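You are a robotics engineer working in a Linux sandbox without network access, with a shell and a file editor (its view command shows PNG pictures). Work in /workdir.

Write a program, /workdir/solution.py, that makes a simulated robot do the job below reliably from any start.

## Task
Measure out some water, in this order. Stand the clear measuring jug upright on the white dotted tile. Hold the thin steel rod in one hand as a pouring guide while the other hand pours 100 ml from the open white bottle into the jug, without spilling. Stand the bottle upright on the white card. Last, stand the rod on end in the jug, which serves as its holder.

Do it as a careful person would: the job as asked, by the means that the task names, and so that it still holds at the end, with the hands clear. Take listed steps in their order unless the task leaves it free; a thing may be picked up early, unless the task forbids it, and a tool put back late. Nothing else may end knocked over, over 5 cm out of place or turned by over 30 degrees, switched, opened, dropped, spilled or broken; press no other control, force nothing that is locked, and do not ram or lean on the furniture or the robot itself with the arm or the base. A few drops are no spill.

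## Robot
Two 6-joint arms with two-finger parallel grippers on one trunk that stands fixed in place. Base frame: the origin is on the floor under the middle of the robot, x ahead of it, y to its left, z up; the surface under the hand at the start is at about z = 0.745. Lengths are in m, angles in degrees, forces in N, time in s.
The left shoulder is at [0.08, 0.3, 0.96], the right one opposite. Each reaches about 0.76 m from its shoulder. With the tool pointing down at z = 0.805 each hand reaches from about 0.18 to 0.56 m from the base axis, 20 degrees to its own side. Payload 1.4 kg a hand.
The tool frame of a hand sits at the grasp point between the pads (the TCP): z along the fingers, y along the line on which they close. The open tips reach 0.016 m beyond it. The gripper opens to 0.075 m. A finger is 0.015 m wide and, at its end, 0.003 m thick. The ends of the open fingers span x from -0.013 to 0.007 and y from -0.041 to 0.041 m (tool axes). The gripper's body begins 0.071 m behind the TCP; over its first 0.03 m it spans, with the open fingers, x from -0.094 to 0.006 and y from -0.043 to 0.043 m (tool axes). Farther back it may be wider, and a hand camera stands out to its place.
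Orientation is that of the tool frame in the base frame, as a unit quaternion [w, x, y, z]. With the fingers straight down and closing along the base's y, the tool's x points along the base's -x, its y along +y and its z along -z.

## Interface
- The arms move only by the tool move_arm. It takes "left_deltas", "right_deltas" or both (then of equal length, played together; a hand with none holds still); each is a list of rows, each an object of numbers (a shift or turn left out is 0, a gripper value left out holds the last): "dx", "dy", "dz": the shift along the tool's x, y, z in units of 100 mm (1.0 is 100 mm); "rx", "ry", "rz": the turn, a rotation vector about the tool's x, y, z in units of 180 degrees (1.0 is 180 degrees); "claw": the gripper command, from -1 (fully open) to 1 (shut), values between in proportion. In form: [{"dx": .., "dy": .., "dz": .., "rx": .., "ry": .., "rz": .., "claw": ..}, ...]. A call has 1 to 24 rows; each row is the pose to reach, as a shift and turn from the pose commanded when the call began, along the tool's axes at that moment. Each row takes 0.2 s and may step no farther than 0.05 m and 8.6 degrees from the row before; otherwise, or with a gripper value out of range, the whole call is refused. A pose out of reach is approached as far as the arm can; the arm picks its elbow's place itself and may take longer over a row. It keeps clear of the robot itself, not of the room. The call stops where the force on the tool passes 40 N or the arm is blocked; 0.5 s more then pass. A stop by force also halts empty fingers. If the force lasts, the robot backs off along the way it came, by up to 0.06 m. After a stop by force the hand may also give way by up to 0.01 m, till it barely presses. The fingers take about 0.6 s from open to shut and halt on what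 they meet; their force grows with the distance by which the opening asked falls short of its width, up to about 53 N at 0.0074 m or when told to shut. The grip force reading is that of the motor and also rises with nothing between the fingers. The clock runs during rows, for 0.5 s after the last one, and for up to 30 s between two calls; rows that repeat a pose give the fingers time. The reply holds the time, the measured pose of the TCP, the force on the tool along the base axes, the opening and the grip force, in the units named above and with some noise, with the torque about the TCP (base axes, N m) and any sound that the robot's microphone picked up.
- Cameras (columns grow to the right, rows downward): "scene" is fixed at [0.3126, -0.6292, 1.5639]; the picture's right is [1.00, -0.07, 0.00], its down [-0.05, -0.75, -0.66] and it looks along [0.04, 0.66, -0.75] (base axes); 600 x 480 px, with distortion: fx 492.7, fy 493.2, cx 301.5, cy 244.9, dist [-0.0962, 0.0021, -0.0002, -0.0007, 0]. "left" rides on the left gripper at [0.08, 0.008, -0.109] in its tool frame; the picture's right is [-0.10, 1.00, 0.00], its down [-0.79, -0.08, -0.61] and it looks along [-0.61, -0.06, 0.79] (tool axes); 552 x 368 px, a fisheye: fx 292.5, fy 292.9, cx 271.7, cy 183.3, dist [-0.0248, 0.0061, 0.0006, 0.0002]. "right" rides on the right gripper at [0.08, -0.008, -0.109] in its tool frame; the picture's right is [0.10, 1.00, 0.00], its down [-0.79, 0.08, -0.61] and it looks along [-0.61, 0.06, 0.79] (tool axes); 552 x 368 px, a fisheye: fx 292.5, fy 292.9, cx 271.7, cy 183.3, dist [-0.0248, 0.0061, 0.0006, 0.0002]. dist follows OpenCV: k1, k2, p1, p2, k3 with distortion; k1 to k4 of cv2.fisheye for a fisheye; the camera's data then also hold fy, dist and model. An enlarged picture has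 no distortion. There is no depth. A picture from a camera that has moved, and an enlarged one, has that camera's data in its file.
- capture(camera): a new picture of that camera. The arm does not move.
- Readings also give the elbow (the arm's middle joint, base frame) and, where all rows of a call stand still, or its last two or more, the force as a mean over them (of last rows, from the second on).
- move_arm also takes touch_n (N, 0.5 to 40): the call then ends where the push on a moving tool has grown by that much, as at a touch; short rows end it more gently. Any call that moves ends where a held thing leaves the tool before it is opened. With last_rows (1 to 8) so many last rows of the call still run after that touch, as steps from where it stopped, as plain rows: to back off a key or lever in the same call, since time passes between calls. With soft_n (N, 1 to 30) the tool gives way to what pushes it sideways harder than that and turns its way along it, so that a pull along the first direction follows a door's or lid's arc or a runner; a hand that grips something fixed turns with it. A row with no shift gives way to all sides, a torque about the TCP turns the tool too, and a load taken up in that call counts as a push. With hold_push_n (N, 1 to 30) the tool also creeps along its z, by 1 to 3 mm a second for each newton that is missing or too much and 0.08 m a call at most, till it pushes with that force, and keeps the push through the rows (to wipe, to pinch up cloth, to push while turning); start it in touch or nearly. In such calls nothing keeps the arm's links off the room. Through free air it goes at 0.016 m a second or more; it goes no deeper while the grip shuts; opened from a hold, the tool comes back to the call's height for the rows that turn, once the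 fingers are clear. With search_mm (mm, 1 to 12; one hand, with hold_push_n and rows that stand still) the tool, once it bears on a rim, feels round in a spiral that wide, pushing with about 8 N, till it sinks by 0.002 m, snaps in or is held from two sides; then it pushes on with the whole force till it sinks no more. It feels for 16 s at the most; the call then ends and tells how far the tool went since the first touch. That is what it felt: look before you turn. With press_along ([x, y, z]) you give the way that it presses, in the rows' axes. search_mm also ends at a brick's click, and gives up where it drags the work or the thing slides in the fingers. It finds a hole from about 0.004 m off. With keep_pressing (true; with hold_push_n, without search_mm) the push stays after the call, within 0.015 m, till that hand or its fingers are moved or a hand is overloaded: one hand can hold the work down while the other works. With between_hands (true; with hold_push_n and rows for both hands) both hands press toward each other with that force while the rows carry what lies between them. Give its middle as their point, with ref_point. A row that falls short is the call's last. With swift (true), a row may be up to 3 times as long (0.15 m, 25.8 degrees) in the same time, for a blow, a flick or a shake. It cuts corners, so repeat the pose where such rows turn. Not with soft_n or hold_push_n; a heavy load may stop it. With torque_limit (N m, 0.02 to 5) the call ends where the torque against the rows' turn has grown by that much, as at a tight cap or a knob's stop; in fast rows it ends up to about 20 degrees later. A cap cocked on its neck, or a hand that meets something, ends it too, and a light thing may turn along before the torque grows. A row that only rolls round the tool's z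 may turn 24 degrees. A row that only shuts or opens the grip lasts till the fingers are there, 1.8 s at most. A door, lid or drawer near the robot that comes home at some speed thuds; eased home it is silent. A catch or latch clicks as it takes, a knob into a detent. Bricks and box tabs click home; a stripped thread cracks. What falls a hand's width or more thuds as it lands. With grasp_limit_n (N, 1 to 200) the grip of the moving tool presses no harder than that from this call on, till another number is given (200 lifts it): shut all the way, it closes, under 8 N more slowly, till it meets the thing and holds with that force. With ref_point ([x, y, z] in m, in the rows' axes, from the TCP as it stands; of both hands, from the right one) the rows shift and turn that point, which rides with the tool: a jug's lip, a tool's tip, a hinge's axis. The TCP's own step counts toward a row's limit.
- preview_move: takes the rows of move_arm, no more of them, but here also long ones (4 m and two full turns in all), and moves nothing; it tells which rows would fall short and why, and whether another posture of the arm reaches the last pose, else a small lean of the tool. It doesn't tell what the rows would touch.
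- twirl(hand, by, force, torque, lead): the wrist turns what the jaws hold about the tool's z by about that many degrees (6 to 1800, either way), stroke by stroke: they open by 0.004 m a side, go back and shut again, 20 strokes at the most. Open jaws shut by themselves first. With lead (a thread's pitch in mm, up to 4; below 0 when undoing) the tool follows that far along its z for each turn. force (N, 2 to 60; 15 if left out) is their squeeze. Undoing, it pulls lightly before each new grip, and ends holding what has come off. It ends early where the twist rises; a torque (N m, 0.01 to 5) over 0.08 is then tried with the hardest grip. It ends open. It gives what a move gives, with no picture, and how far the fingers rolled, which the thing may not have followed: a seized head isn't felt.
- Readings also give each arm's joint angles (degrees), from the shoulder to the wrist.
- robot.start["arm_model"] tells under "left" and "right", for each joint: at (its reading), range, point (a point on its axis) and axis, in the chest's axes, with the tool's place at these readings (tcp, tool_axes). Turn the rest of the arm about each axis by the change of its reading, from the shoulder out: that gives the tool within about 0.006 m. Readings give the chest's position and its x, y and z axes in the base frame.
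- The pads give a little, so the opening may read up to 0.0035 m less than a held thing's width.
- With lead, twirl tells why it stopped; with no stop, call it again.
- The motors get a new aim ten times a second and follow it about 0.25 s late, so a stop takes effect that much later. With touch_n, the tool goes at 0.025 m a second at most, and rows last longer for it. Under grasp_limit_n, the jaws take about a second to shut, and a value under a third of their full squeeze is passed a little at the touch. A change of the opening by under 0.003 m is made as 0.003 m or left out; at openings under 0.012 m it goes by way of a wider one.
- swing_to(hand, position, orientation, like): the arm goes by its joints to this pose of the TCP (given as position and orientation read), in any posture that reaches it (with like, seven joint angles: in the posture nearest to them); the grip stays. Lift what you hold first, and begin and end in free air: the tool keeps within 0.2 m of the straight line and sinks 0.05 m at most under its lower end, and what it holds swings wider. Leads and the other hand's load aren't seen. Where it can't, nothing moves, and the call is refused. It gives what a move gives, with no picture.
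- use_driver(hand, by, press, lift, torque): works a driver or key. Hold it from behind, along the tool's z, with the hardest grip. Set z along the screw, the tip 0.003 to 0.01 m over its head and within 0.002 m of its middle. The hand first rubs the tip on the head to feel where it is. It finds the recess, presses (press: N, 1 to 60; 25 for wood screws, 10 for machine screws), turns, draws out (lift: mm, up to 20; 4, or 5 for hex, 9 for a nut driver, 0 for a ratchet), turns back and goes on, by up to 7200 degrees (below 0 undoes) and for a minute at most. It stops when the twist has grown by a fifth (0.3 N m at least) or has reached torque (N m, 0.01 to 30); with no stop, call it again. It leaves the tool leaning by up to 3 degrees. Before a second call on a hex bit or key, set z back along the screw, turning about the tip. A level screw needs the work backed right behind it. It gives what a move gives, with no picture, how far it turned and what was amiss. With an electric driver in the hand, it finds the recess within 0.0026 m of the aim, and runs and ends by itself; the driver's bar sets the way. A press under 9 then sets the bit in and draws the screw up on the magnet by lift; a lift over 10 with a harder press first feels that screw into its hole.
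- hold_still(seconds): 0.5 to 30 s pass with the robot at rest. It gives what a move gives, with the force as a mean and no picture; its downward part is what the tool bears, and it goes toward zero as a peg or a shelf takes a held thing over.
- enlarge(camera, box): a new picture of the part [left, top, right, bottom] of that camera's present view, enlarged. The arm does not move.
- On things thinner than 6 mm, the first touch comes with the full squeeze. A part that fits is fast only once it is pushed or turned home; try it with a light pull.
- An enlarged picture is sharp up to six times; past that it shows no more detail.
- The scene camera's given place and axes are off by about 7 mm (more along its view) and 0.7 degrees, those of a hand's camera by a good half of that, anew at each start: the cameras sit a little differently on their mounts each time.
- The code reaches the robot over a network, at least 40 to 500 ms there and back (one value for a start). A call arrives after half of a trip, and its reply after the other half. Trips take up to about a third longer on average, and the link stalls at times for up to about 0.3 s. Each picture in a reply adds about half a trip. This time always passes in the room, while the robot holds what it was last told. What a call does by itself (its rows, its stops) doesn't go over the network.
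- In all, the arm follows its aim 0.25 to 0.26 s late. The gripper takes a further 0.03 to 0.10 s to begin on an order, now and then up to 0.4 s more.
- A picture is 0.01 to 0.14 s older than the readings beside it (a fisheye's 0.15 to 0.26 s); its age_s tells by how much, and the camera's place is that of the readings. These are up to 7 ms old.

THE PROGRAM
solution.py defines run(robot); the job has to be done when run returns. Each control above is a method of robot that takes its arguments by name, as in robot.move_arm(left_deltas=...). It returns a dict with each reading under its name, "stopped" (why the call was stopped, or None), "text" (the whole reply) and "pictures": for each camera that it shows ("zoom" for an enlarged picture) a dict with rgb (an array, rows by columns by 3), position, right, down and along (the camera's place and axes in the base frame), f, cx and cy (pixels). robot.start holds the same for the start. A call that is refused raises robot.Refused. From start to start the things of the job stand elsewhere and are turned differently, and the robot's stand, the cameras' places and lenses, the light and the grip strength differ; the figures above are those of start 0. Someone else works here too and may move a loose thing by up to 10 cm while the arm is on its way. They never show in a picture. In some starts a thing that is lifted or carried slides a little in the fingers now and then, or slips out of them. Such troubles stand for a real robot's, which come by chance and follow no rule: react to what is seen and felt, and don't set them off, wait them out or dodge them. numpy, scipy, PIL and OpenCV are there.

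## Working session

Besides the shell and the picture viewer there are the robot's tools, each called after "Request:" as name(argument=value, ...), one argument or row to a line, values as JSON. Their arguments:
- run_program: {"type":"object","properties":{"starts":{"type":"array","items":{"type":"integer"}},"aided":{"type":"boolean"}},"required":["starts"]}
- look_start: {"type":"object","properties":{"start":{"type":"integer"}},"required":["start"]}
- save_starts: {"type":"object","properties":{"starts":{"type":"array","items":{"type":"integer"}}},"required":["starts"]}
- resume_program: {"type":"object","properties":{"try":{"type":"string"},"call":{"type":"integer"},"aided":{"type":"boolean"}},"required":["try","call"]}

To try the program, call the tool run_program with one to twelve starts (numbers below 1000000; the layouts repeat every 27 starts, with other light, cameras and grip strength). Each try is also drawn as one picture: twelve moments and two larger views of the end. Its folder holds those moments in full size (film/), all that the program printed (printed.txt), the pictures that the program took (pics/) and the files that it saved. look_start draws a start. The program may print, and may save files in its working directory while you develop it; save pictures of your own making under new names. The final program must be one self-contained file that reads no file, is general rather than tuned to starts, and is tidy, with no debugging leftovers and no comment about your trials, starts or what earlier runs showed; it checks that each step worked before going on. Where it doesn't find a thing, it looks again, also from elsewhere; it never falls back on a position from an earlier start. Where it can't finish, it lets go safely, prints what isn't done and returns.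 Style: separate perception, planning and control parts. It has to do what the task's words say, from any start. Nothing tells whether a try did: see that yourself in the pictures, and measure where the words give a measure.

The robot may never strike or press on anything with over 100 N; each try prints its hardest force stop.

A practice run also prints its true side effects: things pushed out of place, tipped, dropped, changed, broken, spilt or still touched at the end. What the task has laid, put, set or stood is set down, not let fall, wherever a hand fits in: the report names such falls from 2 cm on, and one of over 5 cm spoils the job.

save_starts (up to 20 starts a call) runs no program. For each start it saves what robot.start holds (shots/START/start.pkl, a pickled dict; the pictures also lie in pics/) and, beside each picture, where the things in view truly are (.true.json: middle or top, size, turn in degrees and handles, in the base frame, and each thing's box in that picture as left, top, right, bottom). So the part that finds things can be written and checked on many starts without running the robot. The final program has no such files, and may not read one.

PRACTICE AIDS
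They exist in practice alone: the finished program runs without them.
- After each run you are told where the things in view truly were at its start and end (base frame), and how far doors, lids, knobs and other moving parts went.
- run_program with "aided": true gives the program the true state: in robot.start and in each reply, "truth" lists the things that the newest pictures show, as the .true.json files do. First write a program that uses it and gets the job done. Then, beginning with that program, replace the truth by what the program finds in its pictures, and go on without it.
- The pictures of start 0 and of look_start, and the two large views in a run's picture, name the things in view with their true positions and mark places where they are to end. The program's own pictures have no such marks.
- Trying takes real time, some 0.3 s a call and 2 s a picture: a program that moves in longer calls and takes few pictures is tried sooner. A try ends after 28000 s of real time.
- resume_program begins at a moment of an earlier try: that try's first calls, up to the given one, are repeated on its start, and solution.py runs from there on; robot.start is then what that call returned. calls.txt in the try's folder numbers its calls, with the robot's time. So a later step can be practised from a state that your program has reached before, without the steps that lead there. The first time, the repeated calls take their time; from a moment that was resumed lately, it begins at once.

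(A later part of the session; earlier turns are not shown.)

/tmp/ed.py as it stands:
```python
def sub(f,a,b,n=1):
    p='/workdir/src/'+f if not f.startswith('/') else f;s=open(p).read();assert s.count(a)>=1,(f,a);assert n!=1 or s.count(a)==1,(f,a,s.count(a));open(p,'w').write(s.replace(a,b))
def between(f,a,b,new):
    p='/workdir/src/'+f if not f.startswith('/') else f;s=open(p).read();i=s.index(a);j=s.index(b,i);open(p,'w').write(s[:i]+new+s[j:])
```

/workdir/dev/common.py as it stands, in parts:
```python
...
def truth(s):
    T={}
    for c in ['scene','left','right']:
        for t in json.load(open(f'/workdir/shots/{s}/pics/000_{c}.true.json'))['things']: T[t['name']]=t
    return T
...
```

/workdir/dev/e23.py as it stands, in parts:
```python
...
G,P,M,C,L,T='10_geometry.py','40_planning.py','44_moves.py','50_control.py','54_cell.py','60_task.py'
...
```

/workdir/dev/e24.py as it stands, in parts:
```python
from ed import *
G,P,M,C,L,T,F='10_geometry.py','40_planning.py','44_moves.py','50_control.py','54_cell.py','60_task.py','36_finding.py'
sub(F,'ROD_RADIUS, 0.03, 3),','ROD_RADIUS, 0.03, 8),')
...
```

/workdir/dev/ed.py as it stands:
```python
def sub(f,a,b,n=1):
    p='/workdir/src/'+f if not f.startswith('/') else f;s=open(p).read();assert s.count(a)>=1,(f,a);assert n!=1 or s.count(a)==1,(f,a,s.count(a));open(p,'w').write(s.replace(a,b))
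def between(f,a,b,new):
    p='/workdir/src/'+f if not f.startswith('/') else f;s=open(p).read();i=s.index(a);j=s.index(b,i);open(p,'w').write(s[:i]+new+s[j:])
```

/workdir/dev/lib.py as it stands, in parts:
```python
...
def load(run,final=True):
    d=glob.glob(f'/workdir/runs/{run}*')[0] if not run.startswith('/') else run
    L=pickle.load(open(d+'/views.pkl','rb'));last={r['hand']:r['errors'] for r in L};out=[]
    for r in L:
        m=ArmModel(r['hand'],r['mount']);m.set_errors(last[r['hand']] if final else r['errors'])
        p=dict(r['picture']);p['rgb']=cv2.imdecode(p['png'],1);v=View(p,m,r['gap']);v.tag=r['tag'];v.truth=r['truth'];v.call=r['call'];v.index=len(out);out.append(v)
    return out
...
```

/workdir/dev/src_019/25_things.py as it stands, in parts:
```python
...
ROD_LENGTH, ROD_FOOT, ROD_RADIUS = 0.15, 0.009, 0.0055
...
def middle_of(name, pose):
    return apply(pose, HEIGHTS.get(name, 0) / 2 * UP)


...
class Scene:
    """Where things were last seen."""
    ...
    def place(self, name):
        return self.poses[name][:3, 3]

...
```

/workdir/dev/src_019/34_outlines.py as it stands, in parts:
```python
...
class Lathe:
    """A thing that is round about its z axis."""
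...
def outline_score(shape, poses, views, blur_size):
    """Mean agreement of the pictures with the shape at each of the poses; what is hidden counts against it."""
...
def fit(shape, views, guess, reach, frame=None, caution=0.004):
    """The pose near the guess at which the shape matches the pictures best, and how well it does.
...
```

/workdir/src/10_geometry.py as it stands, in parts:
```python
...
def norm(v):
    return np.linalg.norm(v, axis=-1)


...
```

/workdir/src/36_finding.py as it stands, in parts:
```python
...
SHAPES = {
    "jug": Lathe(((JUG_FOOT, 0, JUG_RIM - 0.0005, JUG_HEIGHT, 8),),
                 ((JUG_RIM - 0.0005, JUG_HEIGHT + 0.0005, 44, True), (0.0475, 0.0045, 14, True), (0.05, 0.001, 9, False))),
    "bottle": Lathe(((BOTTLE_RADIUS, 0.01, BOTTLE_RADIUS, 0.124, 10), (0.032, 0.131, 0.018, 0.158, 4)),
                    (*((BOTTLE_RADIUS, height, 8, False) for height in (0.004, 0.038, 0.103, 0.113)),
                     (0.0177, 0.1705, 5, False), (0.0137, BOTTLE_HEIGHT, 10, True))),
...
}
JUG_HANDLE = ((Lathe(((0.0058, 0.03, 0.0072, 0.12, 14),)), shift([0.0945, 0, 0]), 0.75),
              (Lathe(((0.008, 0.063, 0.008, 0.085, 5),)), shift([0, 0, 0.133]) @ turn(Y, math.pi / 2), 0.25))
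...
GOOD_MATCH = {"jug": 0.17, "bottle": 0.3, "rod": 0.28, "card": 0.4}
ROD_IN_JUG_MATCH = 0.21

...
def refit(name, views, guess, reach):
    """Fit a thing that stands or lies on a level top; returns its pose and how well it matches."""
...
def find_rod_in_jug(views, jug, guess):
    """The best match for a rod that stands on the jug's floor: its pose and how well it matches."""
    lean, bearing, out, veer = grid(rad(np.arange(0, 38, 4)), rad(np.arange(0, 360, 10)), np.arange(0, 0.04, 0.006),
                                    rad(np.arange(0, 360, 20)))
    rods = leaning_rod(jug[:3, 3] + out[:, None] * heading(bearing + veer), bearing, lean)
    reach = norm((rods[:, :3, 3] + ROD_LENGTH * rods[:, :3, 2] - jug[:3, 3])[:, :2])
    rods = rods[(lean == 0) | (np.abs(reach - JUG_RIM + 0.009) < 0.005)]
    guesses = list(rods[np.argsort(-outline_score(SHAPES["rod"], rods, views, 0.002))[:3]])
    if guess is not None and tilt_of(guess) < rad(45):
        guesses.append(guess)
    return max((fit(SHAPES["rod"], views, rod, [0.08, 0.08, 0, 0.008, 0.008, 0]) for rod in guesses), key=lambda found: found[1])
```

```bash
cd /workdir/dev && cat > q25.py <<'E'
from lib import *
S={'shaft':Lathe(((ROD_RADIUS, 0.032, ROD_RADIUS, 0.148, 16),)),'top':Lathe(((ROD_RADIUS, 0.07, ROD_RADIUS, 0.148, 16),)),
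 'inner':Lathe(((ROD_RADIUS, 0.032, ROD_RADIUS, 0.14, 16),(.002, 0.032, .002, 0.14, 16)))}
for run,pos,neg in (('019_start38',[range(214,222),range(218,226)],range(203,209)),('019_start30',[range(243,251),range(247,255)],range(232,238)),('014_start15',[range(320,328)],range(305,311)),('019_start32',[range(206,210)],range(195,201))):
    V=load(run);d=glob.glob(f'/workdir/runs/{run}')[0];L=pickle.load(open(d+'/views.pkl','rb'))
    r=L[pos[0][-1]];sc=Scene(r['edge'],dict(r['scene']))
    for tag,I in [('pos',p) for p in pos]+[('neg',neg)]:
        W=[V[i] for i in I];jug=refit('jug',W,sc['jug'],.005)[0];o=[]
        t=W[-1].truth['extension bar'];off=sc.place('tile')-W[-1].truth['calibration tile']['centre'];off[2]=0
        for k,sh in S.items():
          for z in (0,1):
            SHAPES['rod']=sh;rod,m=find_rod_in_jug(W[1::2] if z else W,jug,sc['rod']);o+=[f"{k}{z} {m:.2f} {norm(middle_of('rod',rod)-off-t['centre'])*1e3:3.0f}"]
        print(run,tag,*o,flush=True)
E
python q25.py
```

```text
019_start38 pos shaft0 0.37   2 shaft1 0.38   4 top0 0.40   2 top1 0.40   4 inner0 0.35   1 inner1 0.32   1
019_start38 pos shaft0 0.37   2 shaft1 0.36   2 top0 0.38   2 top1 0.35   2 inner0 0.34   3 inner1 0.32   2
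019_start38 neg shaft0 0.20 418 shaft1 0.21 419 top0 0.19 435 top1 0.18 435 inner0 0.25 406 inner1 0.24 406
019_start30 pos shaft0 0.32   5 shaft1 0.40   1 top0 0.37   4 top1 0.44   4 inner0 0.30   4 inner1 0.35   2
019_start30 pos shaft0 0.44   3 shaft1 0.49   3 top0 0.53   3 top1 0.57   4 inner0 0.41   3 inner1 0.44   3
019_start30 neg shaft0 0.25 422 shaft1 0.31 411 top0 0.27 436 top1 0.25 436 inner0 0.27 416 inner1 0.25 415
014_start15 pos shaft0 0.45  13 shaft1 0.50  13 top0 0.48  13 top1 0.51   9 inner0 0.44  13 inner1 0.49  13
014_start15 neg shaft0 0.29 170 shaft1 0.26 170 top0 0.21 163 top1 0.21 163 inner0 0.23 165 inner1 0.22 155
019_start32 pos shaft0 0.53   3 shaft1 0.50   3 top0 0.55   3 top1 0.55   3 inner0 0.45  16 inner1 0.45  16
019_start32 neg shaft0 0.34 352 shaft1 0.36 352 top0 0.32 354 top1 0.34 354 inner0 0.33 321 inner1 0.27 349
```

```bash
cd /workdir/dev && cat > e25.py <<'E'
from ed import *
F='36_finding.py'
sub(F,'ROD_IN_JUG_MATCH = 0.21','ROD_IN_JUG_MATCH = 0.28')
sub(F,'JUG_HANDLE = (','ROD_TOP = Lathe(((ROD_RADIUS, 0.065, ROD_RADIUS, 0.148, 16),))  # the part that shows well inside the jug\nJUG_HANDLE = (')
sub(F,'outline_score(SHAPES["rod"], rods,','outline_score(ROD_TOP, rods,')
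sub(F,'fit(SHAPES["rod"], views, rod, [0.08','fit(ROD_TOP, views, rod, [0.08')
E
python e25.py; cd .. && ./mk.sh && python -c "import solution"
```

```text
(no output)
```

Request:
run_program(
  starts=[29,34,36,44,48,41,45,39],
  aided=true,
)

```text
start 29: the program ran to its end; ended at 912 s after 514 calls; force stops 0; side effects: none; picture: runs/020_start29/film.png
truly, at the start (base frame, m): measuring jug middle [0.693, 0.128, 0.817], turned -102.0 degrees; calibration tile middle [0.419, -0.056, 0.753], turned -33.0 degrees; extension bar middle [0.493, 0.323, 0.754], turned 129.0 degrees; water bottle middle [0.37, -0.209, 0.839], turned -85.0 degrees; index card middle [0.63, -0.234, 0.746], turned 92.0 degrees; bottle cap middle [0.68, 0.32, 0.753], turned 0.0 degrees
truly, at the end (base frame, m): measuring jug middle [0.406, -0.066, 0.833], turned -153.0 degrees; calibration tile middle [0.419, -0.056, 0.753], turned -33.0 degrees; extension bar middle [0.389, -0.066, 0.84], turned -176.0 degrees; water bottle middle [0.629, -0.239, 0.841], turned -76.0 degrees; index card middle [0.634, -0.231, 0.746], turned 92.0 degrees
truly, parts that move: right wall cupboard door turns from 0 (shut) to 108 (open) degrees: 0 at the start, 0 to 0 on the way, 0 at the end
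5
[297 t547 v116] level tilt 65.8 -0.1 ml ['-0.1/0.006']
[300 t552 v117] level tilt 71.6 -0.8 ml ['-0.9/0.005']
[303 t556 v118] level tilt 75.0 1.0 ml ['0.9/0.006']
[306 t561 v119] level tilt 77.3 0.2 ml ['0.3/0.005']
[309 t565 v120] level tilt 79.4 1.0 ml ['1.6/0.007']
[312 t570 v121] level tilt 81.2 -0.1 ml ['0.8/0.008']
[315 t574 v122] level tilt 83.1 0.4 ml ['1.5/0.006']
[318 t579 v123] level tilt 84.9 0.8 ml ['2.3/0.030']
[335 t606 v131] level tilt 86.8 24.2 ml ['-5.2/0.273', '52.4/0.227', '9.8/0.128', '32.1/0.010', '25.7/0.009', '26.9/0.011', '24.9/0.011', '25.9/0.008']
[352 t632 v139] level tilt 88.7 60.9 ml ['39.3/0.343', '12.4/0.405', '68.8/0.011', '69.2/0.017', '62.5/0.008', '62.2/0.008', '62.7/0.008', '62.8/0.009']
[365 t652 v145] level tilt 90.0 79.0 ml ['68.1/0.048', '87.4/0.020', '81.8/0.007', '82.0/0.008', '79.4/0.008', '79.5/0.008']
[375 t668 v149] level tilt 87.0 86.0 ml ['86.8/0.009', '87.4/0.008', '87.8/0.008', '88.3/0.010']
[385 t683 v153] level tilt 87.4 91.6 ml ['93.2/0.011', '92.7/0.010', '93.3/0.009', '93.6/0.008']
[395 t699 v157] level tilt 87.7 93.0 ml ['94.8/0.009', '94.1/0.009', '94.6/0.008', '95.5/0.007']
[405 t714 v161] level tilt 87.9 94.8 ml ['96.3/0.011', '96.8/0.007', '96.6/0.009', '96.1/0.009']
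[415 t730 v165] level tilt 88.1 98.4 ml ['98.8/0.010', '100.1/0.008', '99.9/0.008', '101.3/0.011']
[423 t743 v169] level tilt 88.1 99.9 ml ['101.9/0.010', '101.5/0.007', '101.5/0.008', '101.5/0.008']
[423 t743 v169] == done dose
[428 t756 v169]   settle right bottle [8, -4, 9] [3, -2, 2]
[431 t760 v170] in hand bottle 0.37 change [-2.2  0.9  2.5] [-0.  -1.7  0.1] err [-1. -1.  3.] yaw 112/-64 tilt 1.8/1
[438 t771 v170] grip right (0.075,) 0.075 0.1 [-0.3, 0.3, 1.3]
[447 t789 v174] find bottle 4 0.62 err [1. 1. 0.] yaw 112/-76 tilt 0.0/0
[453 t800 v178] find card 4 0.60 err [ 0. -1.  1.] yaw 91/92 tilt 0.0/0
[453 t800 v178] == done stand_bottle
[463 t817 v184] find jug 6 0.40 err [1. 1. 1.] yaw -150/-153 tilt 0.0/0
[463 t817 v184]   turn err [0. 2. 1.] yaw -153/-153 tilt 0.0/0
[464 t823 v184] rod rest [41. 11.]
[473 t841 v189] in hand rod 0.34 change [ 0.7  1.6 -1.8] [-0.6 -0.   0.1] err [-3. -0.  1.] yaw -169/-169 tilt 39.6/52
[478 t850 v189]   settle left rod [-4, 0, -7] [0, 0, 2]
[486 t864 v189] grip left (0.022,) 0.0221 0.1 [-1.1, 0.9, 2.9]
[502 t894 v197] rod in jug 0.50 err [-2.  0. -2.] yaw -175/-176 tilt 15.6/76
[502 t894 v197] == done stand_rod
The jug holds about 100 ml.
real time 1663 cpu 81 calls 514 pictures 198 MB 500

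start 34: the program ran to its end; ended at 926 s after 442 calls; force stops 0; side effects: none; picture: runs/020_start34/film.png
truly, at the start (base frame, m): measuring jug middle [0.587, 0.063, 0.817], turned 154.0 degrees; calibration tile middle [0.382, -0.091, 0.753], turned -145.0 degrees; extension bar middle [0.332, 0.235, 0.754], turned -43.0 degrees; water bottle middle [0.393, -0.286, 0.839], turned -82.0 degrees; index card middle [0.549, -0.257, 0.746], turned 87.0 degrees; bottle cap middle [0.58, 0.27, 0.753], turned 0.0 degrees
truly, at the end (base frame, m): measuring jug middle [0.368, -0.087, 0.833], turned 158.0 degrees; calibration tile middle [0.382, -0.091, 0.753], turned -145.0 degrees; extension bar middle [0.347, -0.092, 0.839], turned 177.0 degrees; water bottle middle [0.55, -0.261, 0.841], turned -41.0 degrees; index card middle [0.551, -0.255, 0.746], turned 87.0 degrees; bottle cap middle [0.58, 0.27, 0.753], turned 0.0 degrees
truly, parts that move: left wall cupboard door turns from 0 (shut) to 108 (open) degrees: 0 at the start, 0 to 0 on the way, 0 at the end; right wall cupboard door turns from 0 (shut) to 108 (open) degrees: 0 at the start, 0 to 0 on the way, 0 at the end
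40 v102] still there jug True
[252 t551 v103] in hand bottle 0.33 change [ 1.4 -0.6 -1.2] [ 0.1 -0.6 -0.2] err [-1.  1.  2.] yaw 130/-23 tilt 0.8/2
[256 t558 v103] == done line_up
[259 t566 v103]   settle right bottle [-8, 4, -7] [0, 0, 0]
[260 t566 v104] in hand bottle 0.39 change [ 0.8 -0.8 -0.7] [ 0.1  0.7 -0.1] err [ 1. -1.  2.] yaw 130/-11 tilt 50.9/51
[262 t566 v106] gauge usable 29
[265 t574 v107] level tilt 65.8 -0.2 ml ['-0.5/0.007']
[268 t579 v108] level tilt 71.5 0.8 ml ['0.8/0.006']
[271 t584 v109] level tilt 75.0 -0.1 ml ['-0.3/0.008']
[274 t590 v110] level tilt 77.3 0.5 ml ['0.7/0.005']
[277 t595 v111] level tilt 79.4 -0.5 ml ['-0.2/0.006']
[280 t600 v112] level tilt 81.2 0.8 ml ['1.0/0.007']
[283 t605 v113] level tilt 83.1 1.0 ml ['1.9/0.005']
[286 t610 v114] level tilt 84.9 -0.3 ml ['0.5/0.007']
[307 t648 v124] level tilt 86.8 31.4 ml ['3.6/0.188', '26.4/0.067', '38.3/0.170', '41.3/0.115', '34.1/0.222', '36.7/0.084', '32.3/0.008', '31.8/0.006', '32.0/0.006', '33.0/0.007']
[318 t668 v129] level tilt 88.7 59.5 ml ['26.4/0.311', '61.1/0.024', '59.0/0.006', '59.4/0.007', '62.4/0.006']
[337 t702 v138] level tilt 90.0 99.5 ml ['95.7/0.039', '97.7/0.041', '93.2/0.055', '105.0/0.028', '101.7/0.031', '100.3/0.010', '100.3/0.008', '100.4/0.008', '100.2/0.010']
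[345 t716 v142] level tilt 90.0 99.9 ml ['100.7/0.009', '101.0/0.009', '99.9/0.010', '100.8/0.008']
[345 t716 v142] == done dose
[350 t731 v142]   settle right bottle [11, -5, 4] [1, -1, 0]
[352 t733 v143] in hand bottle 0.33 change [-1.3  1.3  1.3] [-0.2 -1.1  0.3] err [-0. -2.  1.] yaw 120/-33 tilt 1.1/1
[358 t746 v143] grip right (0.075,) 0.0751 0.1 [-0.3, 0.6, -0.4]
[368 t769 v147] find bottle 4 0.60 err [ 1. -2.  0.] yaw 120/-41 tilt 0.0/0
[375 t785 v151] find card 4 0.63 err [ 1. -3.  1.] yaw 87/87 tilt 0.0/0
[375 t785 v151] == done stand_bottle
[386 t807 v157] find jug 6 0.40 err [-0. -0.  1.] yaw 158/158 tilt 0.0/0
[386 t807 v157]   turn err [-0.  0.  1.] yaw 156/158 tilt 0.0/0
[387 t814 v157] rod rest [31. 11.]
[396 t831 v162] in hand rod 0.48 change [3.8 1.6 3.2] [-0.6  2.3  0.2] err [ 2. -0.  2.] yaw -179/-179 tilt 27.7/119
[401 t842 v162]   settle left rod [-4, 0, -12] [0, 1, 0]
[407 t854 v162]   settle left rod [2, 0, 7] [-1, 1, -1]
[411 t861 v162] grip left (0.022,) 0.0219 0.0 [-1.8, 3.1, 0.6]
[430 t905 v170] rod in jug 0.42 err [ 2. -0. -1.] yaw 173/177 tilt 14.9/106
[430 t905 v170] == done stand_rod
The jug holds about 100 ml.
real time 1623 cpu 84 calls 442 pictures 171 MB 502

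start 36: the program ran to its end; ended at 820 s after 523 calls; force stops 0; side effects: none; picture: runs/020_start36/film.png
truly, at the start (base frame, m): measuring jug middle [0.648, -0.09, 0.817], turned -78.0 degrees; calibration tile middle [0.36, -0.026, 0.753], turned 110.0 degrees; extension bar middle [0.478, 0.246, 0.754], turned -95.0 degrees; water bottle middle [0.362, -0.214, 0.839], turned 63.0 degrees; index card middle [0.514, -0.217, 0.746], turned 96.0 degrees; bottle cap middle [0.63, 0.27, 0.753], turned 0.0 degrees
truly, at the end (base frame, m): measuring jug middle [0.346, -0.024, 0.833], turned 173.0 degrees; calibration tile middle [0.36, -0.026, 0.753], turned 110.0 degrees; extension bar middle [0.368, 0.002, 0.839], turned 83.0 degrees; water bottle middle [0.517, -0.215, 0.841], turned 96.0 degrees; index card middle [0.514, -0.215, 0.746], turned 96.0 degrees; bottle cap middle [0.63, 0.27, 0.753], turned 0.0 degrees
truly, parts that move: right wall cupboard door turns from 0 (shut) to 108 (open) degrees: 0 at the start, 0 to 0 on the way, 0 at the end; left wall cupboard door turns from 0 (shut) to 108 (open) degrees: 0 at the start, 0 to 0 on the way, 0 at the end
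18.8/0.014', '18.7/0.014']
[297 t486 v123] level tilt 88.7 69.2 ml ['56.1/0.397', '4.5/0.408', '-21.1/0.353', '57.4/0.038', '72.2/0.107', '65.3/0.039', '69.2/0.046', '66.0/0.055', '66.8/0.023', '69.0/0.045', '67.9/0.024', '67.8/0.050']
[322 t520 v135] level tilt 89.7 79.7 ml ['73.1/0.038', '75.4/0.043', '75.5/0.049', '78.5/0.049', '79.9/0.032', '79.3/0.058', '77.5/0.068', '81.0/0.030', '74.3/0.019', '73.8/0.022', '75.7/0.013', '83.7/0.055']
[332 t534 v139] level tilt 86.7 80.6 ml ['79.4/0.012', '79.1/0.017', '80.7/0.018', '78.8/0.016']
[342 t548 v143] level tilt 86.9 82.4 ml ['82.0/0.018', '80.7/0.012', '81.4/0.016', '80.3/0.018']
[352 t562 v147] level tilt 87.0 86.9 ml ['86.2/0.010', '85.3/0.011', '85.8/0.012', '85.0/0.015']
[362 t576 v151] level tilt 87.3 88.2 ml ['86.5/0.014', '87.1/0.016', '87.2/0.019', '86.4/0.016']
[372 t589 v155] level tilt 87.5 89.6 ml ['88.3/0.015', '88.3/0.014', '89.3/0.020', '88.2/0.018']
[382 t603 v159] level tilt 87.6 90.5 ml ['89.0/0.016', '88.7/0.010', '89.3/0.017', '89.7/0.017']
[392 t617 v163] level tilt 87.8 91.4 ml ['90.0/0.015', '89.5/0.016', '90.2/0.015', '90.5/0.021']
[402 t631 v167] level tilt 88.0 95.6 ml ['94.9/0.014', '94.3/0.024', '94.2/0.017', '93.7/0.014']
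[412 t645 v171] level tilt 88.3 97.1 ml ['96.0/0.020', '95.6/0.017', '96.5/0.019', '95.0/0.019']
[422 t659 v175] level tilt 88.4 97.9 ml ['96.1/0.016', '97.0/0.015', '96.1/0.018', '97.6/0.023']
[430 t670 v179] level tilt 88.4 97.4 ml ['96.4/0.016', '95.7/0.014', '96.9/0.017', '95.7/0.015']
[430 t670 v179] == done dose
[436 t683 v179]   settle right bottle [10, -3, 3] [-1, 0, -1]
[439 t686 v180] in hand bottle 0.31 change [-0.1  0.2  0.3] [-0.  -0.2  0.1] err [ 1. -3.  1.] yaw 128/97 tilt 0.4/1
[448 t700 v180] grip right (0.075,) 0.0749 0.0 [0.4, 0.2, 0.5]
[458 t720 v184] find bottle 4 0.57 err [ 1. -0.  0.] yaw 128/96 tilt 0.0/0
[464 t727 v188] find card 4 0.55 err [ 0. -2.  1.] yaw 96/96 tilt 0.0/0
[464 t727 v188] == done stand_bottle
[474 t737 v194] find jug 6 0.42 err [ 1. -1.  1.] yaw 172/173 tilt 0.0/0
[474 t737 v194]   turn err [ 1. -1.  1.] yaw 172/173 tilt 0.0/0
[475 t743 v194] rod rest [35. 15.]
[484 t760 v199] in hand rod 0.37 change [0.5 1.7 0.5] [-0.7  0.9  0.3] err [-1.  1. -0.] yaw 78/79 tilt 34.8/58
[495 t778 v199] grip left (0.022,) 0.0222 0.0 [-1.0, 0.3, 0.8]
[511 t804 v207] rod in jug 0.52 err [ 0.  1. -1.] yaw 81/83 tilt 18.2/75
[511 t804 v207] == done stand_rod
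The jug holds about 97 ml.
real time 1825 cpu 78 calls 523 pictures 208 MB 509

start 44: the program ran to its end; ended at 1871 s after 908 calls; force stops 0; side effects: none; picture: runs/020_start44/film.png
truly, at the start (base frame, m): measuring jug middle [0.631, 0.007, 0.817], turned 166.0 degrees; calibration tile middle [0.418, -0.125, 0.753], turned -36.0 degrees; extension bar middle [0.422, 0.126, 0.754], turned 87.0 degrees; water bottle middle [0.379, -0.283, 0.839], turned -42.0 degrees; index card middle [0.555, -0.164, 0.746], turned 112.0 degrees; bottle cap middle [0.63, 0.27, 0.753], turned 0.0 degrees
truly, at the end (base frame, m): measuring jug middle [0.416, -0.148, 0.833], turned 161.0 degrees; calibration tile middle [0.418, -0.125, 0.753], turned -36.0 degrees; extension bar middle [0.422, 0.126, 0.754], turned 87.0 degrees; water bottle middle [0.379, -0.282, 0.839], turned -42.0 degrees; index card middle [0.555, -0.164, 0.746], turned 112.0 degrees; bottle cap middle [0.63, 0.27, 0.753], turned 0.0 degrees
truly, parts that move: left wall cupboard door turns from 0 (shut) to 108 (open) degrees: 0 at the start, 0 to 0 on the way, 0 at the end; right wall cupboard door turns from 0 (shut) to 108 (open) degrees: 0 at the start, 0 to 0 on the way, 0 at the end
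4 0.13 err [ 273. -225.  -15.] yaw 0/161 tilt 0.0/0
[302 t569 v126] find jug 8 0.12 err [ -33. -229.  -15.] yaw 0/161 tilt 0.0/0
[345 t665 v142] find jug 12 0.11 err [247. 428. -15.] yaw 0/161 tilt 0.0/0
Trouble in standing the jug on the tile: the jug is not to be seen.
[363 t698 v148] find jug 4 0.11 err [ -3. 557. -15.] yaw 0/161 tilt 0.0/0
[391 t755 v158] find jug 8 0.10 err [250. 429. -15.] yaw 0/161 tilt 0.0/0
[438 t859 v176] find jug 12 0.14 err [-52. 656. -15.] yaw 0/161 tilt 0.0/0
Trouble in standing the jug on the tile: the jug is not to be seen.
[452 t887 v180] find jug 4 0.20 err [-45. 620. -15.] yaw 0/161 tilt 0.0/0
[452 t887 v180]   turn err [-68. 631. -15.] yaw 128/161 tilt 0.0/0
[468 t917 v188] find jug 6 0.08 err [-95. 521. -15.] yaw 0/161 tilt 0.0/0
[480 t939 v192] find jug 4 0.15 err [-63. 685. -15.] yaw 0/161 tilt 0.0/0
[513 t1011 v203] find jug 8 0.09 err [ 63. -19. -15.] yaw 0/161 tilt 0.0/0
[549 t1101 v216] find jug 12 0.13 err [-56. 667. -15.] yaw 0/161 tilt 0.0/0
Trouble in standing the jug on the tile: the jug is not to be seen.
[565 t1129 v221] find jug 4 0.15 err [-32. 555. -15.] yaw 0/161 tilt 0.0/0
[594 t1192 v231] find jug 8 0.10 err [-71. -65. -15.] yaw 0/161 tilt 0.0/0
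[637 t1284 v247] find jug 12 0.13 err [251. 423. -15.] yaw 0/161 tilt 0.0/0
Trouble in standing the jug on the tile: the jug is not to be seen.
[651 t1310 v251] find jug 4 0.16 err [-69. 585. -15.] yaw 0/161 tilt 0.0/0
[678 t1377 v260] find jug 8 0.14 err [ -33. -223.  -15.] yaw 0/161 tilt 0.0/0
[718 t1467 v275] find jug 12 0.13 err [-74. 653. -15.] yaw 0/161 tilt 0.0/0
Trouble in standing the jug on the tile: the jug is not to be seen.
[737 t1500 v281] find jug 4 0.14 err [-39. -46. -15.] yaw 0/161 tilt 0.0/0
[766 t1565 v291] find jug 8 0.09 err [251. 425. -15.] yaw 0/161 tilt 0.0/0
[813 t1677 v308] find jug 12 0.10 err [249. 423. -15.] yaw 0/161 tilt 0.0/0
Trouble in standing the jug on the tile: the jug is not to be seen.
[827 t1704 v312] find jug 4 0.12 err [-105. -198.  -15.] yaw 0/161 tilt 0.0/0
[858 t1763 v324] find jug 8 0.13 err [ -63. -109.  -15.] yaw 0/161 tilt 0.0/0
[896 t1850 v339] find jug 12 0.10 err [252. 409. -15.] yaw 0/161 tilt 0.0/0
Trouble in standing the jug on the tile: the jug is not to be seen.
Not done: standing the jug on the tile.
Not done: pouring the water along the rod.
Not done: standing the bottle on the card.
Not done: standing the rod in the jug.
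The jug holds about 0 ml.
real time 1786 cpu 140 calls 908 pictures 340 MB 534

start 48: the program ran to its end; ended at 980 s after 583 calls; force stops 0; side effects: none; picture: runs/020_start48/film.png
truly, at the start (base frame, m): measuring jug middle [0.608, 0.089, 0.817], turned -48.0 degrees; calibration tile middle [0.475, -0.135, 0.753], turned 113.0 degrees; extension bar middle [0.459, 0.247, 0.754], turned 80.0 degrees; water bottle middle [0.5, -0.282, 0.839], turned -161.0 degrees; index card middle [0.656, -0.222, 0.746], turned -47.0 degrees; bottle cap middle [0.63, 0.27, 0.753], turned 0.0 degrees
truly, at the end (base frame, m): measuring jug middle [0.489, -0.147, 0.833], turned -34.0 degrees; calibration tile middle [0.475, -0.135, 0.753], turned 113.0 degrees; extension bar middle [0.448, -0.121, 0.837], turned 145.0 degrees; water bottle middle [0.654, -0.222, 0.841], turned -118.0 degrees; index card middle [0.659, -0.221, 0.746], turned -48.0 degrees; bottle cap middle [0.63, 0.27, 0.753], turned 0.0 degrees
truly, parts that move: right wall cupboard door turns from 0 (shut) to 108 (open) degrees: 0 at the start, 0 to 0 on the way, 0 at the end
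138] gauge usable 33
[346 t599 v139] level tilt 65.8 -0.4 ml ['-0.8/0.009']
[349 t603 v140] level tilt 71.5 3.6 ml ['3.6/0.012']
[352 t608 v141] level tilt 75.0 0.9 ml ['1.9/0.009']
[355 t612 v142] level tilt 77.3 -0.3 ml ['1.3/0.011']
[358 t616 v143] level tilt 79.4 -3.9 ml ['-2.3/0.010']
[361 t620 v144] level tilt 81.2 -3.2 ml ['-3.7/0.012']
[364 t624 v145] level tilt 83.1 -1.3 ml ['-4.3/0.010']
[367 t628 v146] level tilt 84.9 0.1 ml ['-3.5/0.011']
[392 t664 v158] level tilt 86.8 47.8 ml ['22.6/0.358', '48.5/0.306', '36.8/0.033', '39.9/0.036', '38.3/0.034', '39.6/0.034', '41.0/0.037', '44.8/0.031', '44.9/0.037', '47.9/0.026', '47.7/0.025', '43.5/0.029']
[417 t699 v170] level tilt 88.5 56.5 ml ['48.8/0.036', '51.0/0.050', '51.5/0.050', '55.9/0.050', '57.9/0.040', '53.0/0.031', '52.4/0.026', '52.6/0.026', '53.8/0.030', '52.2/0.025', '51.8/0.029', '54.1/0.029']
[442 t734 v182] level tilt 89.9 100.2 ml ['81.5/0.108', '84.6/0.080', '93.6/0.062', '94.7/0.056', '95.8/0.061', '87.2/0.103', '96.6/0.063', '98.1/0.039', '99.3/0.059', '98.8/0.065', '94.9/0.063', '96.2/0.054']
[466 t768 v194] level tilt 89.9 99.4 ml ['95.8/0.047', '95.0/0.055', '95.1/0.054', '93.4/0.047', '95.9/0.052', '95.7/0.052', '95.7/0.058', '95.8/0.058', '94.1/0.049', '94.6/0.050', '96.0/0.049', '95.1/0.053']
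[466 t768 v194] == done dose
[472 t783 v194]   settle right bottle [7, -3, 8] [-3, 0, -2]
[475 t786 v195] in hand bottle 0.25 change [-0.4  1.2  0.5] [-0.4 -0.1  0.8] err [0. 1. 1.] yaw 98/-109 tilt 1.1/1
[482 t796 v195] grip right (0.075,) 0.0751 0.0 [-2.0, 1.0, 0.4]
[492 t817 v199] find bottle 4 0.61 err [0. 0. 0.] yaw 98/-118 tilt 0.0/0
[498 t829 v203] find card 4 0.45 err [ 1. -2.  1.] yaw 132/-48 tilt 0.0/0
[498 t829 v203] == done stand_bottle
[508 t843 v209] find jug 6 0.36 err [0. 1. 1.] yaw -25/-34 tilt 0.0/0
[508 t843 v209]   turn err [-0.  0.  1.] yaw -31/-34 tilt 0.0/0
[509 t850 v209] rod rest [31. 11.]
[518 t867 v214] in hand rod 0.41 change [-0.8 -0.5 -0.1] [ 0.4 -0.5 -0.2] err [-1.  0.  1.] yaw 139/140 tilt 30.0/121
[523 t876 v214]   settle left rod [-3, 3, -7] [-1, 0, -1]
[529 t886 v214] grip left (0.022,) 0.0222 0.1 [-5.5, 4.7, -1.9]
[546 t919 v222] rod in jug 0.27 err [ 1.  2. -1.] yaw 154/145 tilt 19.8/114
Trouble in standing the rod in the jug: the rod is not to be seen in the jug.
[571 t964 v232] rod in jug 0.34 err [ 29. -10. -10.] yaw 150/145 tilt 39.5/114
[571 t964 v232] == done stand_rod
The jug holds about 99 ml.
real time 1728 cpu 98 calls 583 pictures 233 MB 512

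start 41: the program ran to its end; ended at 778 s after 495 calls; force stops 0; side effects: none; picture: runs/020_start41/film.png
truly, at the start (base frame, m): measuring jug middle [0.553, 0.04, 0.817], turned 96.0 degrees; calibration tile middle [0.328, 0.109, 0.753], turned 75.0 degrees; extension bar middle [0.34, 0.29, 0.754], turned -139.0 degrees; water bottle middle [0.387, -0.08, 0.839], turned 33.0 degrees; index card middle [0.577, -0.166, 0.746], turned -58.0 degrees; bottle cap middle [0.58, 0.37, 0.753], turned 0.0 degrees
truly, at the end (base frame, m): measuring jug middle [0.335, 0.116, 0.833], turned 65.0 degrees; calibration tile middle [0.328, 0.109, 0.753], turned 75.0 degrees; extension bar middle [0.299, 0.121, 0.84], turned 159.0 degrees; water bottle middle [0.577, -0.168, 0.841], turned 76.0 degrees; index card middle [0.58, -0.164, 0.746], turned -59.0 degrees; bottle cap middle [0.58, 0.37, 0.753], turned 0.0 degrees
truly, parts that move: right wall cupboard door turns from 0 (shut) to 108 (open) degrees: 0 at the start, 0 to 0 on the way, 0 at the end
79.4 -1.4 ml ['-2.5/0.011']
[264 t428 v111] level tilt 81.2 -0.4 ml ['-2.0/0.010']
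[267 t431 v112] level tilt 83.1 0.5 ml ['-1.1/0.008']
[270 t435 v113] level tilt 84.9 1.9 ml ['0.3/0.019']
[291 t464 v123] level tilt 86.8 41.7 ml ['-4.9/0.211', '50.1/0.188', '25.3/0.048', '34.7/0.014', '35.3/0.015', '30.6/0.011', '39.7/0.018', '39.2/0.022', '43.8/0.017', '40.5/0.010']
[304 t482 v129] level tilt 88.7 72.3 ml ['55.5/0.024', '57.1/0.023', '68.4/0.022', '69.8/0.010', '71.6/0.013', '72.7/0.012']
[325 t510 v139] level tilt 89.6 89.7 ml ['91.7/0.072', '87.3/0.034', '90.8/0.024', '97.6/0.021', '98.5/0.019', '94.7/0.013', '88.5/0.010', '87.8/0.011', '88.4/0.011', '86.6/0.011']
[335 t524 v143] level tilt 86.6 90.8 ml ['89.5/0.011', '90.3/0.011', '88.8/0.011', '88.2/0.010']
[345 t538 v147] level tilt 86.8 92.1 ml ['89.5/0.009', '90.0/0.012', '90.9/0.011', '92.8/0.010']
[355 t552 v151] level tilt 86.9 94.0 ml ['93.2/0.011', '91.2/0.011', '92.5/0.011', '92.1/0.008']
[365 t565 v155] level tilt 87.1 94.2 ml ['92.4/0.008', '92.7/0.009', '91.7/0.016', '94.1/0.011']
[375 t579 v159] level tilt 87.3 96.8 ml ['95.2/0.012', '95.8/0.009', '95.1/0.013', '95.1/0.011']
[385 t593 v163] level tilt 87.4 96.9 ml ['95.3/0.009', '96.2/0.011', '95.2/0.006', '94.9/0.009']
[395 t607 v167] level tilt 87.6 99.0 ml ['94.9/0.010', '99.0/0.010', '97.3/0.014', '97.4/0.009']
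[403 t618 v171] level tilt 87.6 99.3 ml ['97.9/0.011', '99.9/0.012', '97.4/0.011', '96.6/0.009']
[403 t618 v171] == done dose
[408 t630 v171]   settle right bottle [6, 0, 0] [2, 0, 0]
[411 t635 v171]   settle right bottle [6, 0, 10] [1, 0, -1]
[413 t636 v172] in hand bottle 0.28 change [ 0.   1.1 -0.3] [-0.   0.5  0. ] err [-2. -4.  2.] yaw 128/85 tilt 0.6/3
[422 t649 v172] grip right (0.075,) 0.0751 0.0 [2.3, -0.5, 1.6]
[431 t667 v176] find bottle 4 0.47 err [-3. -2.  0.] yaw 128/76 tilt 0.0/0
[437 t677 v180] find card 4 0.50 err [-3. -2.  1.] yaw 122/-59 tilt 0.0/0
[437 t677 v180] == done stand_bottle
[447 t692 v186] find jug 6 0.32 err [0. 0. 1.] yaw 62/65 tilt 0.0/0
[447 t692 v186]   turn err [-1.  1.  1.] yaw 68/65 tilt 0.0/0
[448 t698 v186] rod rest [11. 11.]
[459 t719 v191] in hand rod 0.34 change [-2.2 -0.4  0.5] [-0.2 -1.   0. ] err [-1. -0.  1.] yaw 151/162 tilt 11.2/92
[468 t736 v191] grip left (0.022,) 0.0221 0.0 [0.0, -0.4, 0.7]
[483 t762 v199] rod in jug 0.42 err [-0.  2. -0.] yaw 151/159 tilt 13.1/92
[483 t762 v199] == done stand_rod
The jug holds about 99 ml.
real time 1576 cpu 79 calls 495 pictures 200 MB 481

start 45: the program ran to its end; ended at 911 s after 582 calls; force stops 0; side effects: none; picture: runs/020_start45/film.png
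truly, at the start (base frame, m): measuring jug middle [0.642, 0.103, 0.817], turned -83.0 degrees; calibration tile middle [0.446, 0.018, 0.753], turned -65.0 degrees; extension bar middle [0.369, 0.185, 0.754], turned -48.0 degrees; water bottle middle [0.372, -0.163, 0.839], turned 174.0 degrees; index card middle [0.585, -0.157, 0.746], turned 149.0 degrees; bottle cap middle [0.63, 0.37, 0.753], turned 0.0 degrees
truly, at the end (base frame, m): measuring jug middle [0.432, 0.019, 0.833], turned 173.0 degrees; calibration tile middle [0.446, 0.018, 0.753], turned -65.0 degrees; extension bar middle [0.416, 0.007, 0.839], turned -170.0 degrees; water bottle middle [0.586, -0.157, 0.841], turned -152.0 degrees; index card middle [0.584, -0.157, 0.746], turned 149.0 degrees; bottle cap middle [0.63, 0.37, 0.753], turned 0.0 degrees
truly, parts that move: right wall cupboard door turns from 0 (shut) to 108 (open) degrees: 0 at the start, 0 to 0 on the way, 0 at the end
'1.6/0.012']
[352 t561 v129] level tilt 86.8 0.5 ml ['0.6/0.015']
[367 t582 v136] level tilt 88.7 24.4 ml ['-1.5/0.249', '38.7/0.120', '54.4/0.164', '27.2/0.020', '22.7/0.012', '24.8/0.011', '24.2/0.008']
[388 t611 v146] level tilt 90.7 66.2 ml ['65.0/0.337', '-21.1/0.250', '61.3/0.029', '61.2/0.032', '62.9/0.032', '61.2/0.029', '65.8/0.025', '66.9/0.024', '68.0/0.014', '65.2/0.015']
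[401 t629 v152] level tilt 91.9 86.7 ml ['81.6/0.094', '77.4/0.061', '86.6/0.028', '86.1/0.012', '87.6/0.012', '87.0/0.014']
[411 t642 v156] level tilt 88.9 86.9 ml ['87.5/0.010', '86.4/0.008', '86.7/0.015', '87.4/0.010']
[421 t656 v160] level tilt 89.1 91.0 ml ['91.2/0.014', '90.6/0.016', '92.6/0.014', '91.0/0.014']
[431 t670 v164] level tilt 89.3 91.8 ml ['90.4/0.012', '93.4/0.010', '91.2/0.011', '92.7/0.012']
[441 t684 v168] level tilt 89.5 93.8 ml ['92.9/0.011', '94.2/0.009', '93.7/0.010', '94.0/0.009']
[451 t698 v172] level tilt 89.7 90.5 ml ['94.5/0.012', '89.8/0.012', '91.4/0.015', '89.6/0.014']
[461 t712 v176] level tilt 89.9 94.9 ml ['94.8/0.014', '95.3/0.011', '93.4/0.016', '95.3/0.013']
[471 t726 v180] level tilt 90.2 97.0 ml ['97.2/0.015', '95.7/0.014', '97.1/0.014', '97.2/0.008']
[481 t740 v184] level tilt 90.4 98.5 ml ['99.3/0.020', '98.6/0.017', '98.6/0.018', '98.7/0.014']
[489 t751 v188] level tilt 90.4 100.1 ml ['101.1/0.018', '100.1/0.013', '98.7/0.012', '100.4/0.013']
[489 t751 v188] == done dose
[495 t765 v188]   settle right bottle [8, -3, 8] [1, 0, 0]
[497 t766 v189] in hand bottle 0.44 change [-2.5  1.   4.1] [-0.1 -1.5  0.2] err [ 1. -1. -1.] yaw 120/-152 tilt 1.2/2
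[504 t778 v189] grip right (0.075,) 0.075 0.0 [-0.1, -0.5, 0.0]
[513 t795 v193] find bottle 4 0.64 err [ 0.  0. -2.] yaw 0/-152 tilt 0.0/0
[519 t803 v197] find card 4 0.60 err [ 1. -3.  1.] yaw 149/149 tilt 0.0/0
[519 t803 v197] == done stand_bottle
[530 t823 v203] find jug 6 0.38 err [1. 0. 1.] yaw 172/173 tilt 0.0/0
[530 t823 v203]   turn err [ 1. -0.  1.] yaw 174/173 tilt 0.0/0
[531 t830 v203] rod rest [31. 11.]
[540 t846 v208] in hand rod 0.45 change [ 6.8 -1.3 -0.9] [ 0.5  3.4 -0.2] err [ 3.  1. -1.] yaw -160/-164 tilt 26.4/92
[545 t854 v208]   settle left rod [-1, 0, -8] [-1, -1, 1]
[549 t861 v208]   settle left rod [1, 0, 7] [0, 1, -1]
[551 t864 v208] grip left (0.022,) 0.022 0.1 [-1.6, 0.9, 0.2]
[567 t895 v216] rod in jug 0.38 err [ 1. -0.  0.] yaw -165/-170 tilt 16.2/93
[567 t895 v216] == done stand_rod
The jug holds about 100 ml.
real time 1689 cpu 93 calls 579 pictures 217 MB 510

start 39: the program ran to its end; ended at 805 s after 511 calls; force stops 0; side effects: none; picture: runs/020_start39/film.png
truly, at the start (base frame, m): measuring jug middle [0.563, 0.079, 0.817], turned 95.0 degrees; calibration tile middle [0.378, -0.001, 0.753], turned -94.0 degrees; extension bar middle [0.333, 0.185, 0.754], turned -180.0 degrees; water bottle middle [0.286, -0.25, 0.839], turned 37.0 degrees; index card middle [0.483, -0.192, 0.746], turned -49.0 degrees; bottle cap middle [0.58, 0.27, 0.753], turned 0.0 degrees
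truly, at the end (base frame, m): measuring jug middle [0.382, 0.01, 0.833], turned 77.0 degrees; calibration tile middle [0.378, -0.001, 0.753], turned -94.0 degrees; extension bar middle [0.351, 0.011, 0.84], turned 143.0 degrees; water bottle middle [0.486, -0.191, 0.841], turned 32.0 degrees; index card middle [0.482, -0.191, 0.746], turned -50.0 degrees; bottle cap middle [0.58, 0.27, 0.753], turned 0.0 degrees
truly, parts that move: right wall cupboard door turns from 0 (shut) to 108 (open) degrees: 0 at the start, 0 to 0 on the way, 0 at the end
 tilt 77.3 -1.6 ml ['-3.8/0.009']
[270 t433 v112] level tilt 79.3 0.4 ml ['-2.0/0.013']
[273 t437 v113] level tilt 81.2 0.4 ml ['-2.0/0.012']
[276 t441 v114] level tilt 83.1 -0.3 ml ['-2.7/0.011']
[279 t445 v115] level tilt 84.9 -1.9 ml ['-4.3/0.015']
[304 t480 v127] level tilt 86.8 28.7 ml ['-9.3/0.034', '-20.0/0.106', '18.7/0.241', '83.2/0.186', '11.8/0.124', '36.5/0.102', '28.9/0.131', '24.8/0.062', '-3.5/0.087', '27.8/0.167', '12.0/0.101', '34.3/0.120']
[325 t509 v137] level tilt 88.7 63.6 ml ['70.4/0.267', '88.3/0.137', '58.5/0.039', '51.0/0.023', '58.4/0.038', '61.1/0.019', '61.2/0.028', '62.3/0.017', '58.7/0.015']
[346 t538 v147] level tilt 89.9 72.9 ml ['67.0/0.024', '102.5/0.080', '78.3/0.082', '63.8/0.021', '74.3/0.018', '83.3/0.040', '72.9/0.018', '70.1/0.014', '68.9/0.014', '70.8/0.015']
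[359 t556 v153] level tilt 90.8 93.2 ml ['87.4/0.069', '90.6/0.050', '90.6/0.026', '90.8/0.027', '89.7/0.022', '92.4/0.022']
[369 t570 v157] level tilt 87.8 93.3 ml ['88.6/0.014', '91.4/0.009', '90.6/0.017', '91.2/0.014']
[379 t584 v161] level tilt 88.0 94.4 ml ['91.1/0.013', '92.1/0.015', '91.9/0.012', '93.9/0.019']
[389 t598 v165] level tilt 88.2 97.0 ml ['94.5/0.014', '93.2/0.015', '95.4/0.013', '94.6/0.011']
[399 t612 v169] level tilt 88.4 96.9 ml ['96.3/0.013', '93.1/0.012', '94.5/0.011', '94.5/0.013']
[409 t626 v173] level tilt 88.6 98.4 ml ['95.1/0.011', '94.2/0.013', '97.4/0.010', '96.7/0.013']
[417 t637 v177] level tilt 88.6 98.0 ml ['97.1/0.010', '94.7/0.014', '95.4/0.017', '95.7/0.013']
[417 t637 v177] == done dose
[422 t649 v177]   settle right bottle [6, 1, 4] [-3, 0, -2]
[425 t653 v178] in hand bottle 0.49 change [0.4 0.  0.5] [-0.   0.3 -0.1] err [-1. -1.  1.] yaw 143/32 tilt 1.1/1
[433 t664 v178] grip right (0.075,) 0.075 0.0 [-3.8, 0.9, 1.8]
[442 t684 v182] find bottle 4 0.57 err [ 1.  0. -2.] yaw 0/32 tilt 0.0/0
[448 t691 v186] find card 4 0.54 err [ 0. -2.  1.] yaw 130/-50 tilt 0.0/0
[448 t691 v186] == done stand_bottle
[458 t707 v192] find jug 6 0.36 err [-0. -2.  1.] yaw 80/77 tilt 0.0/0
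[458 t707 v192]   turn err [ 0. -2.  1.] yaw 78/77 tilt 0.0/0
[460 t716 v192] rod rest [11. 11.]
[469 t730 v197] in hand rod 0.39 change [1.7 4.7 0. ] [-1.4 -0.2  0.3] err [-1.  1. -1.] yaw 159/159 tilt 10.6/81
[480 t749 v197] grip left (0.022,) 0.0221 0.1 [0.2, 0.0, 2.6]
[499 t789 v205] rod in jug 0.42 err [-2.  1. -0.] yaw 145/143 tilt 14.9/77
[499 t789 v205] == done stand_rod
The jug holds about 98 ml.
real time 1739 cpu 75 calls 511 pictures 206 MB 515
```

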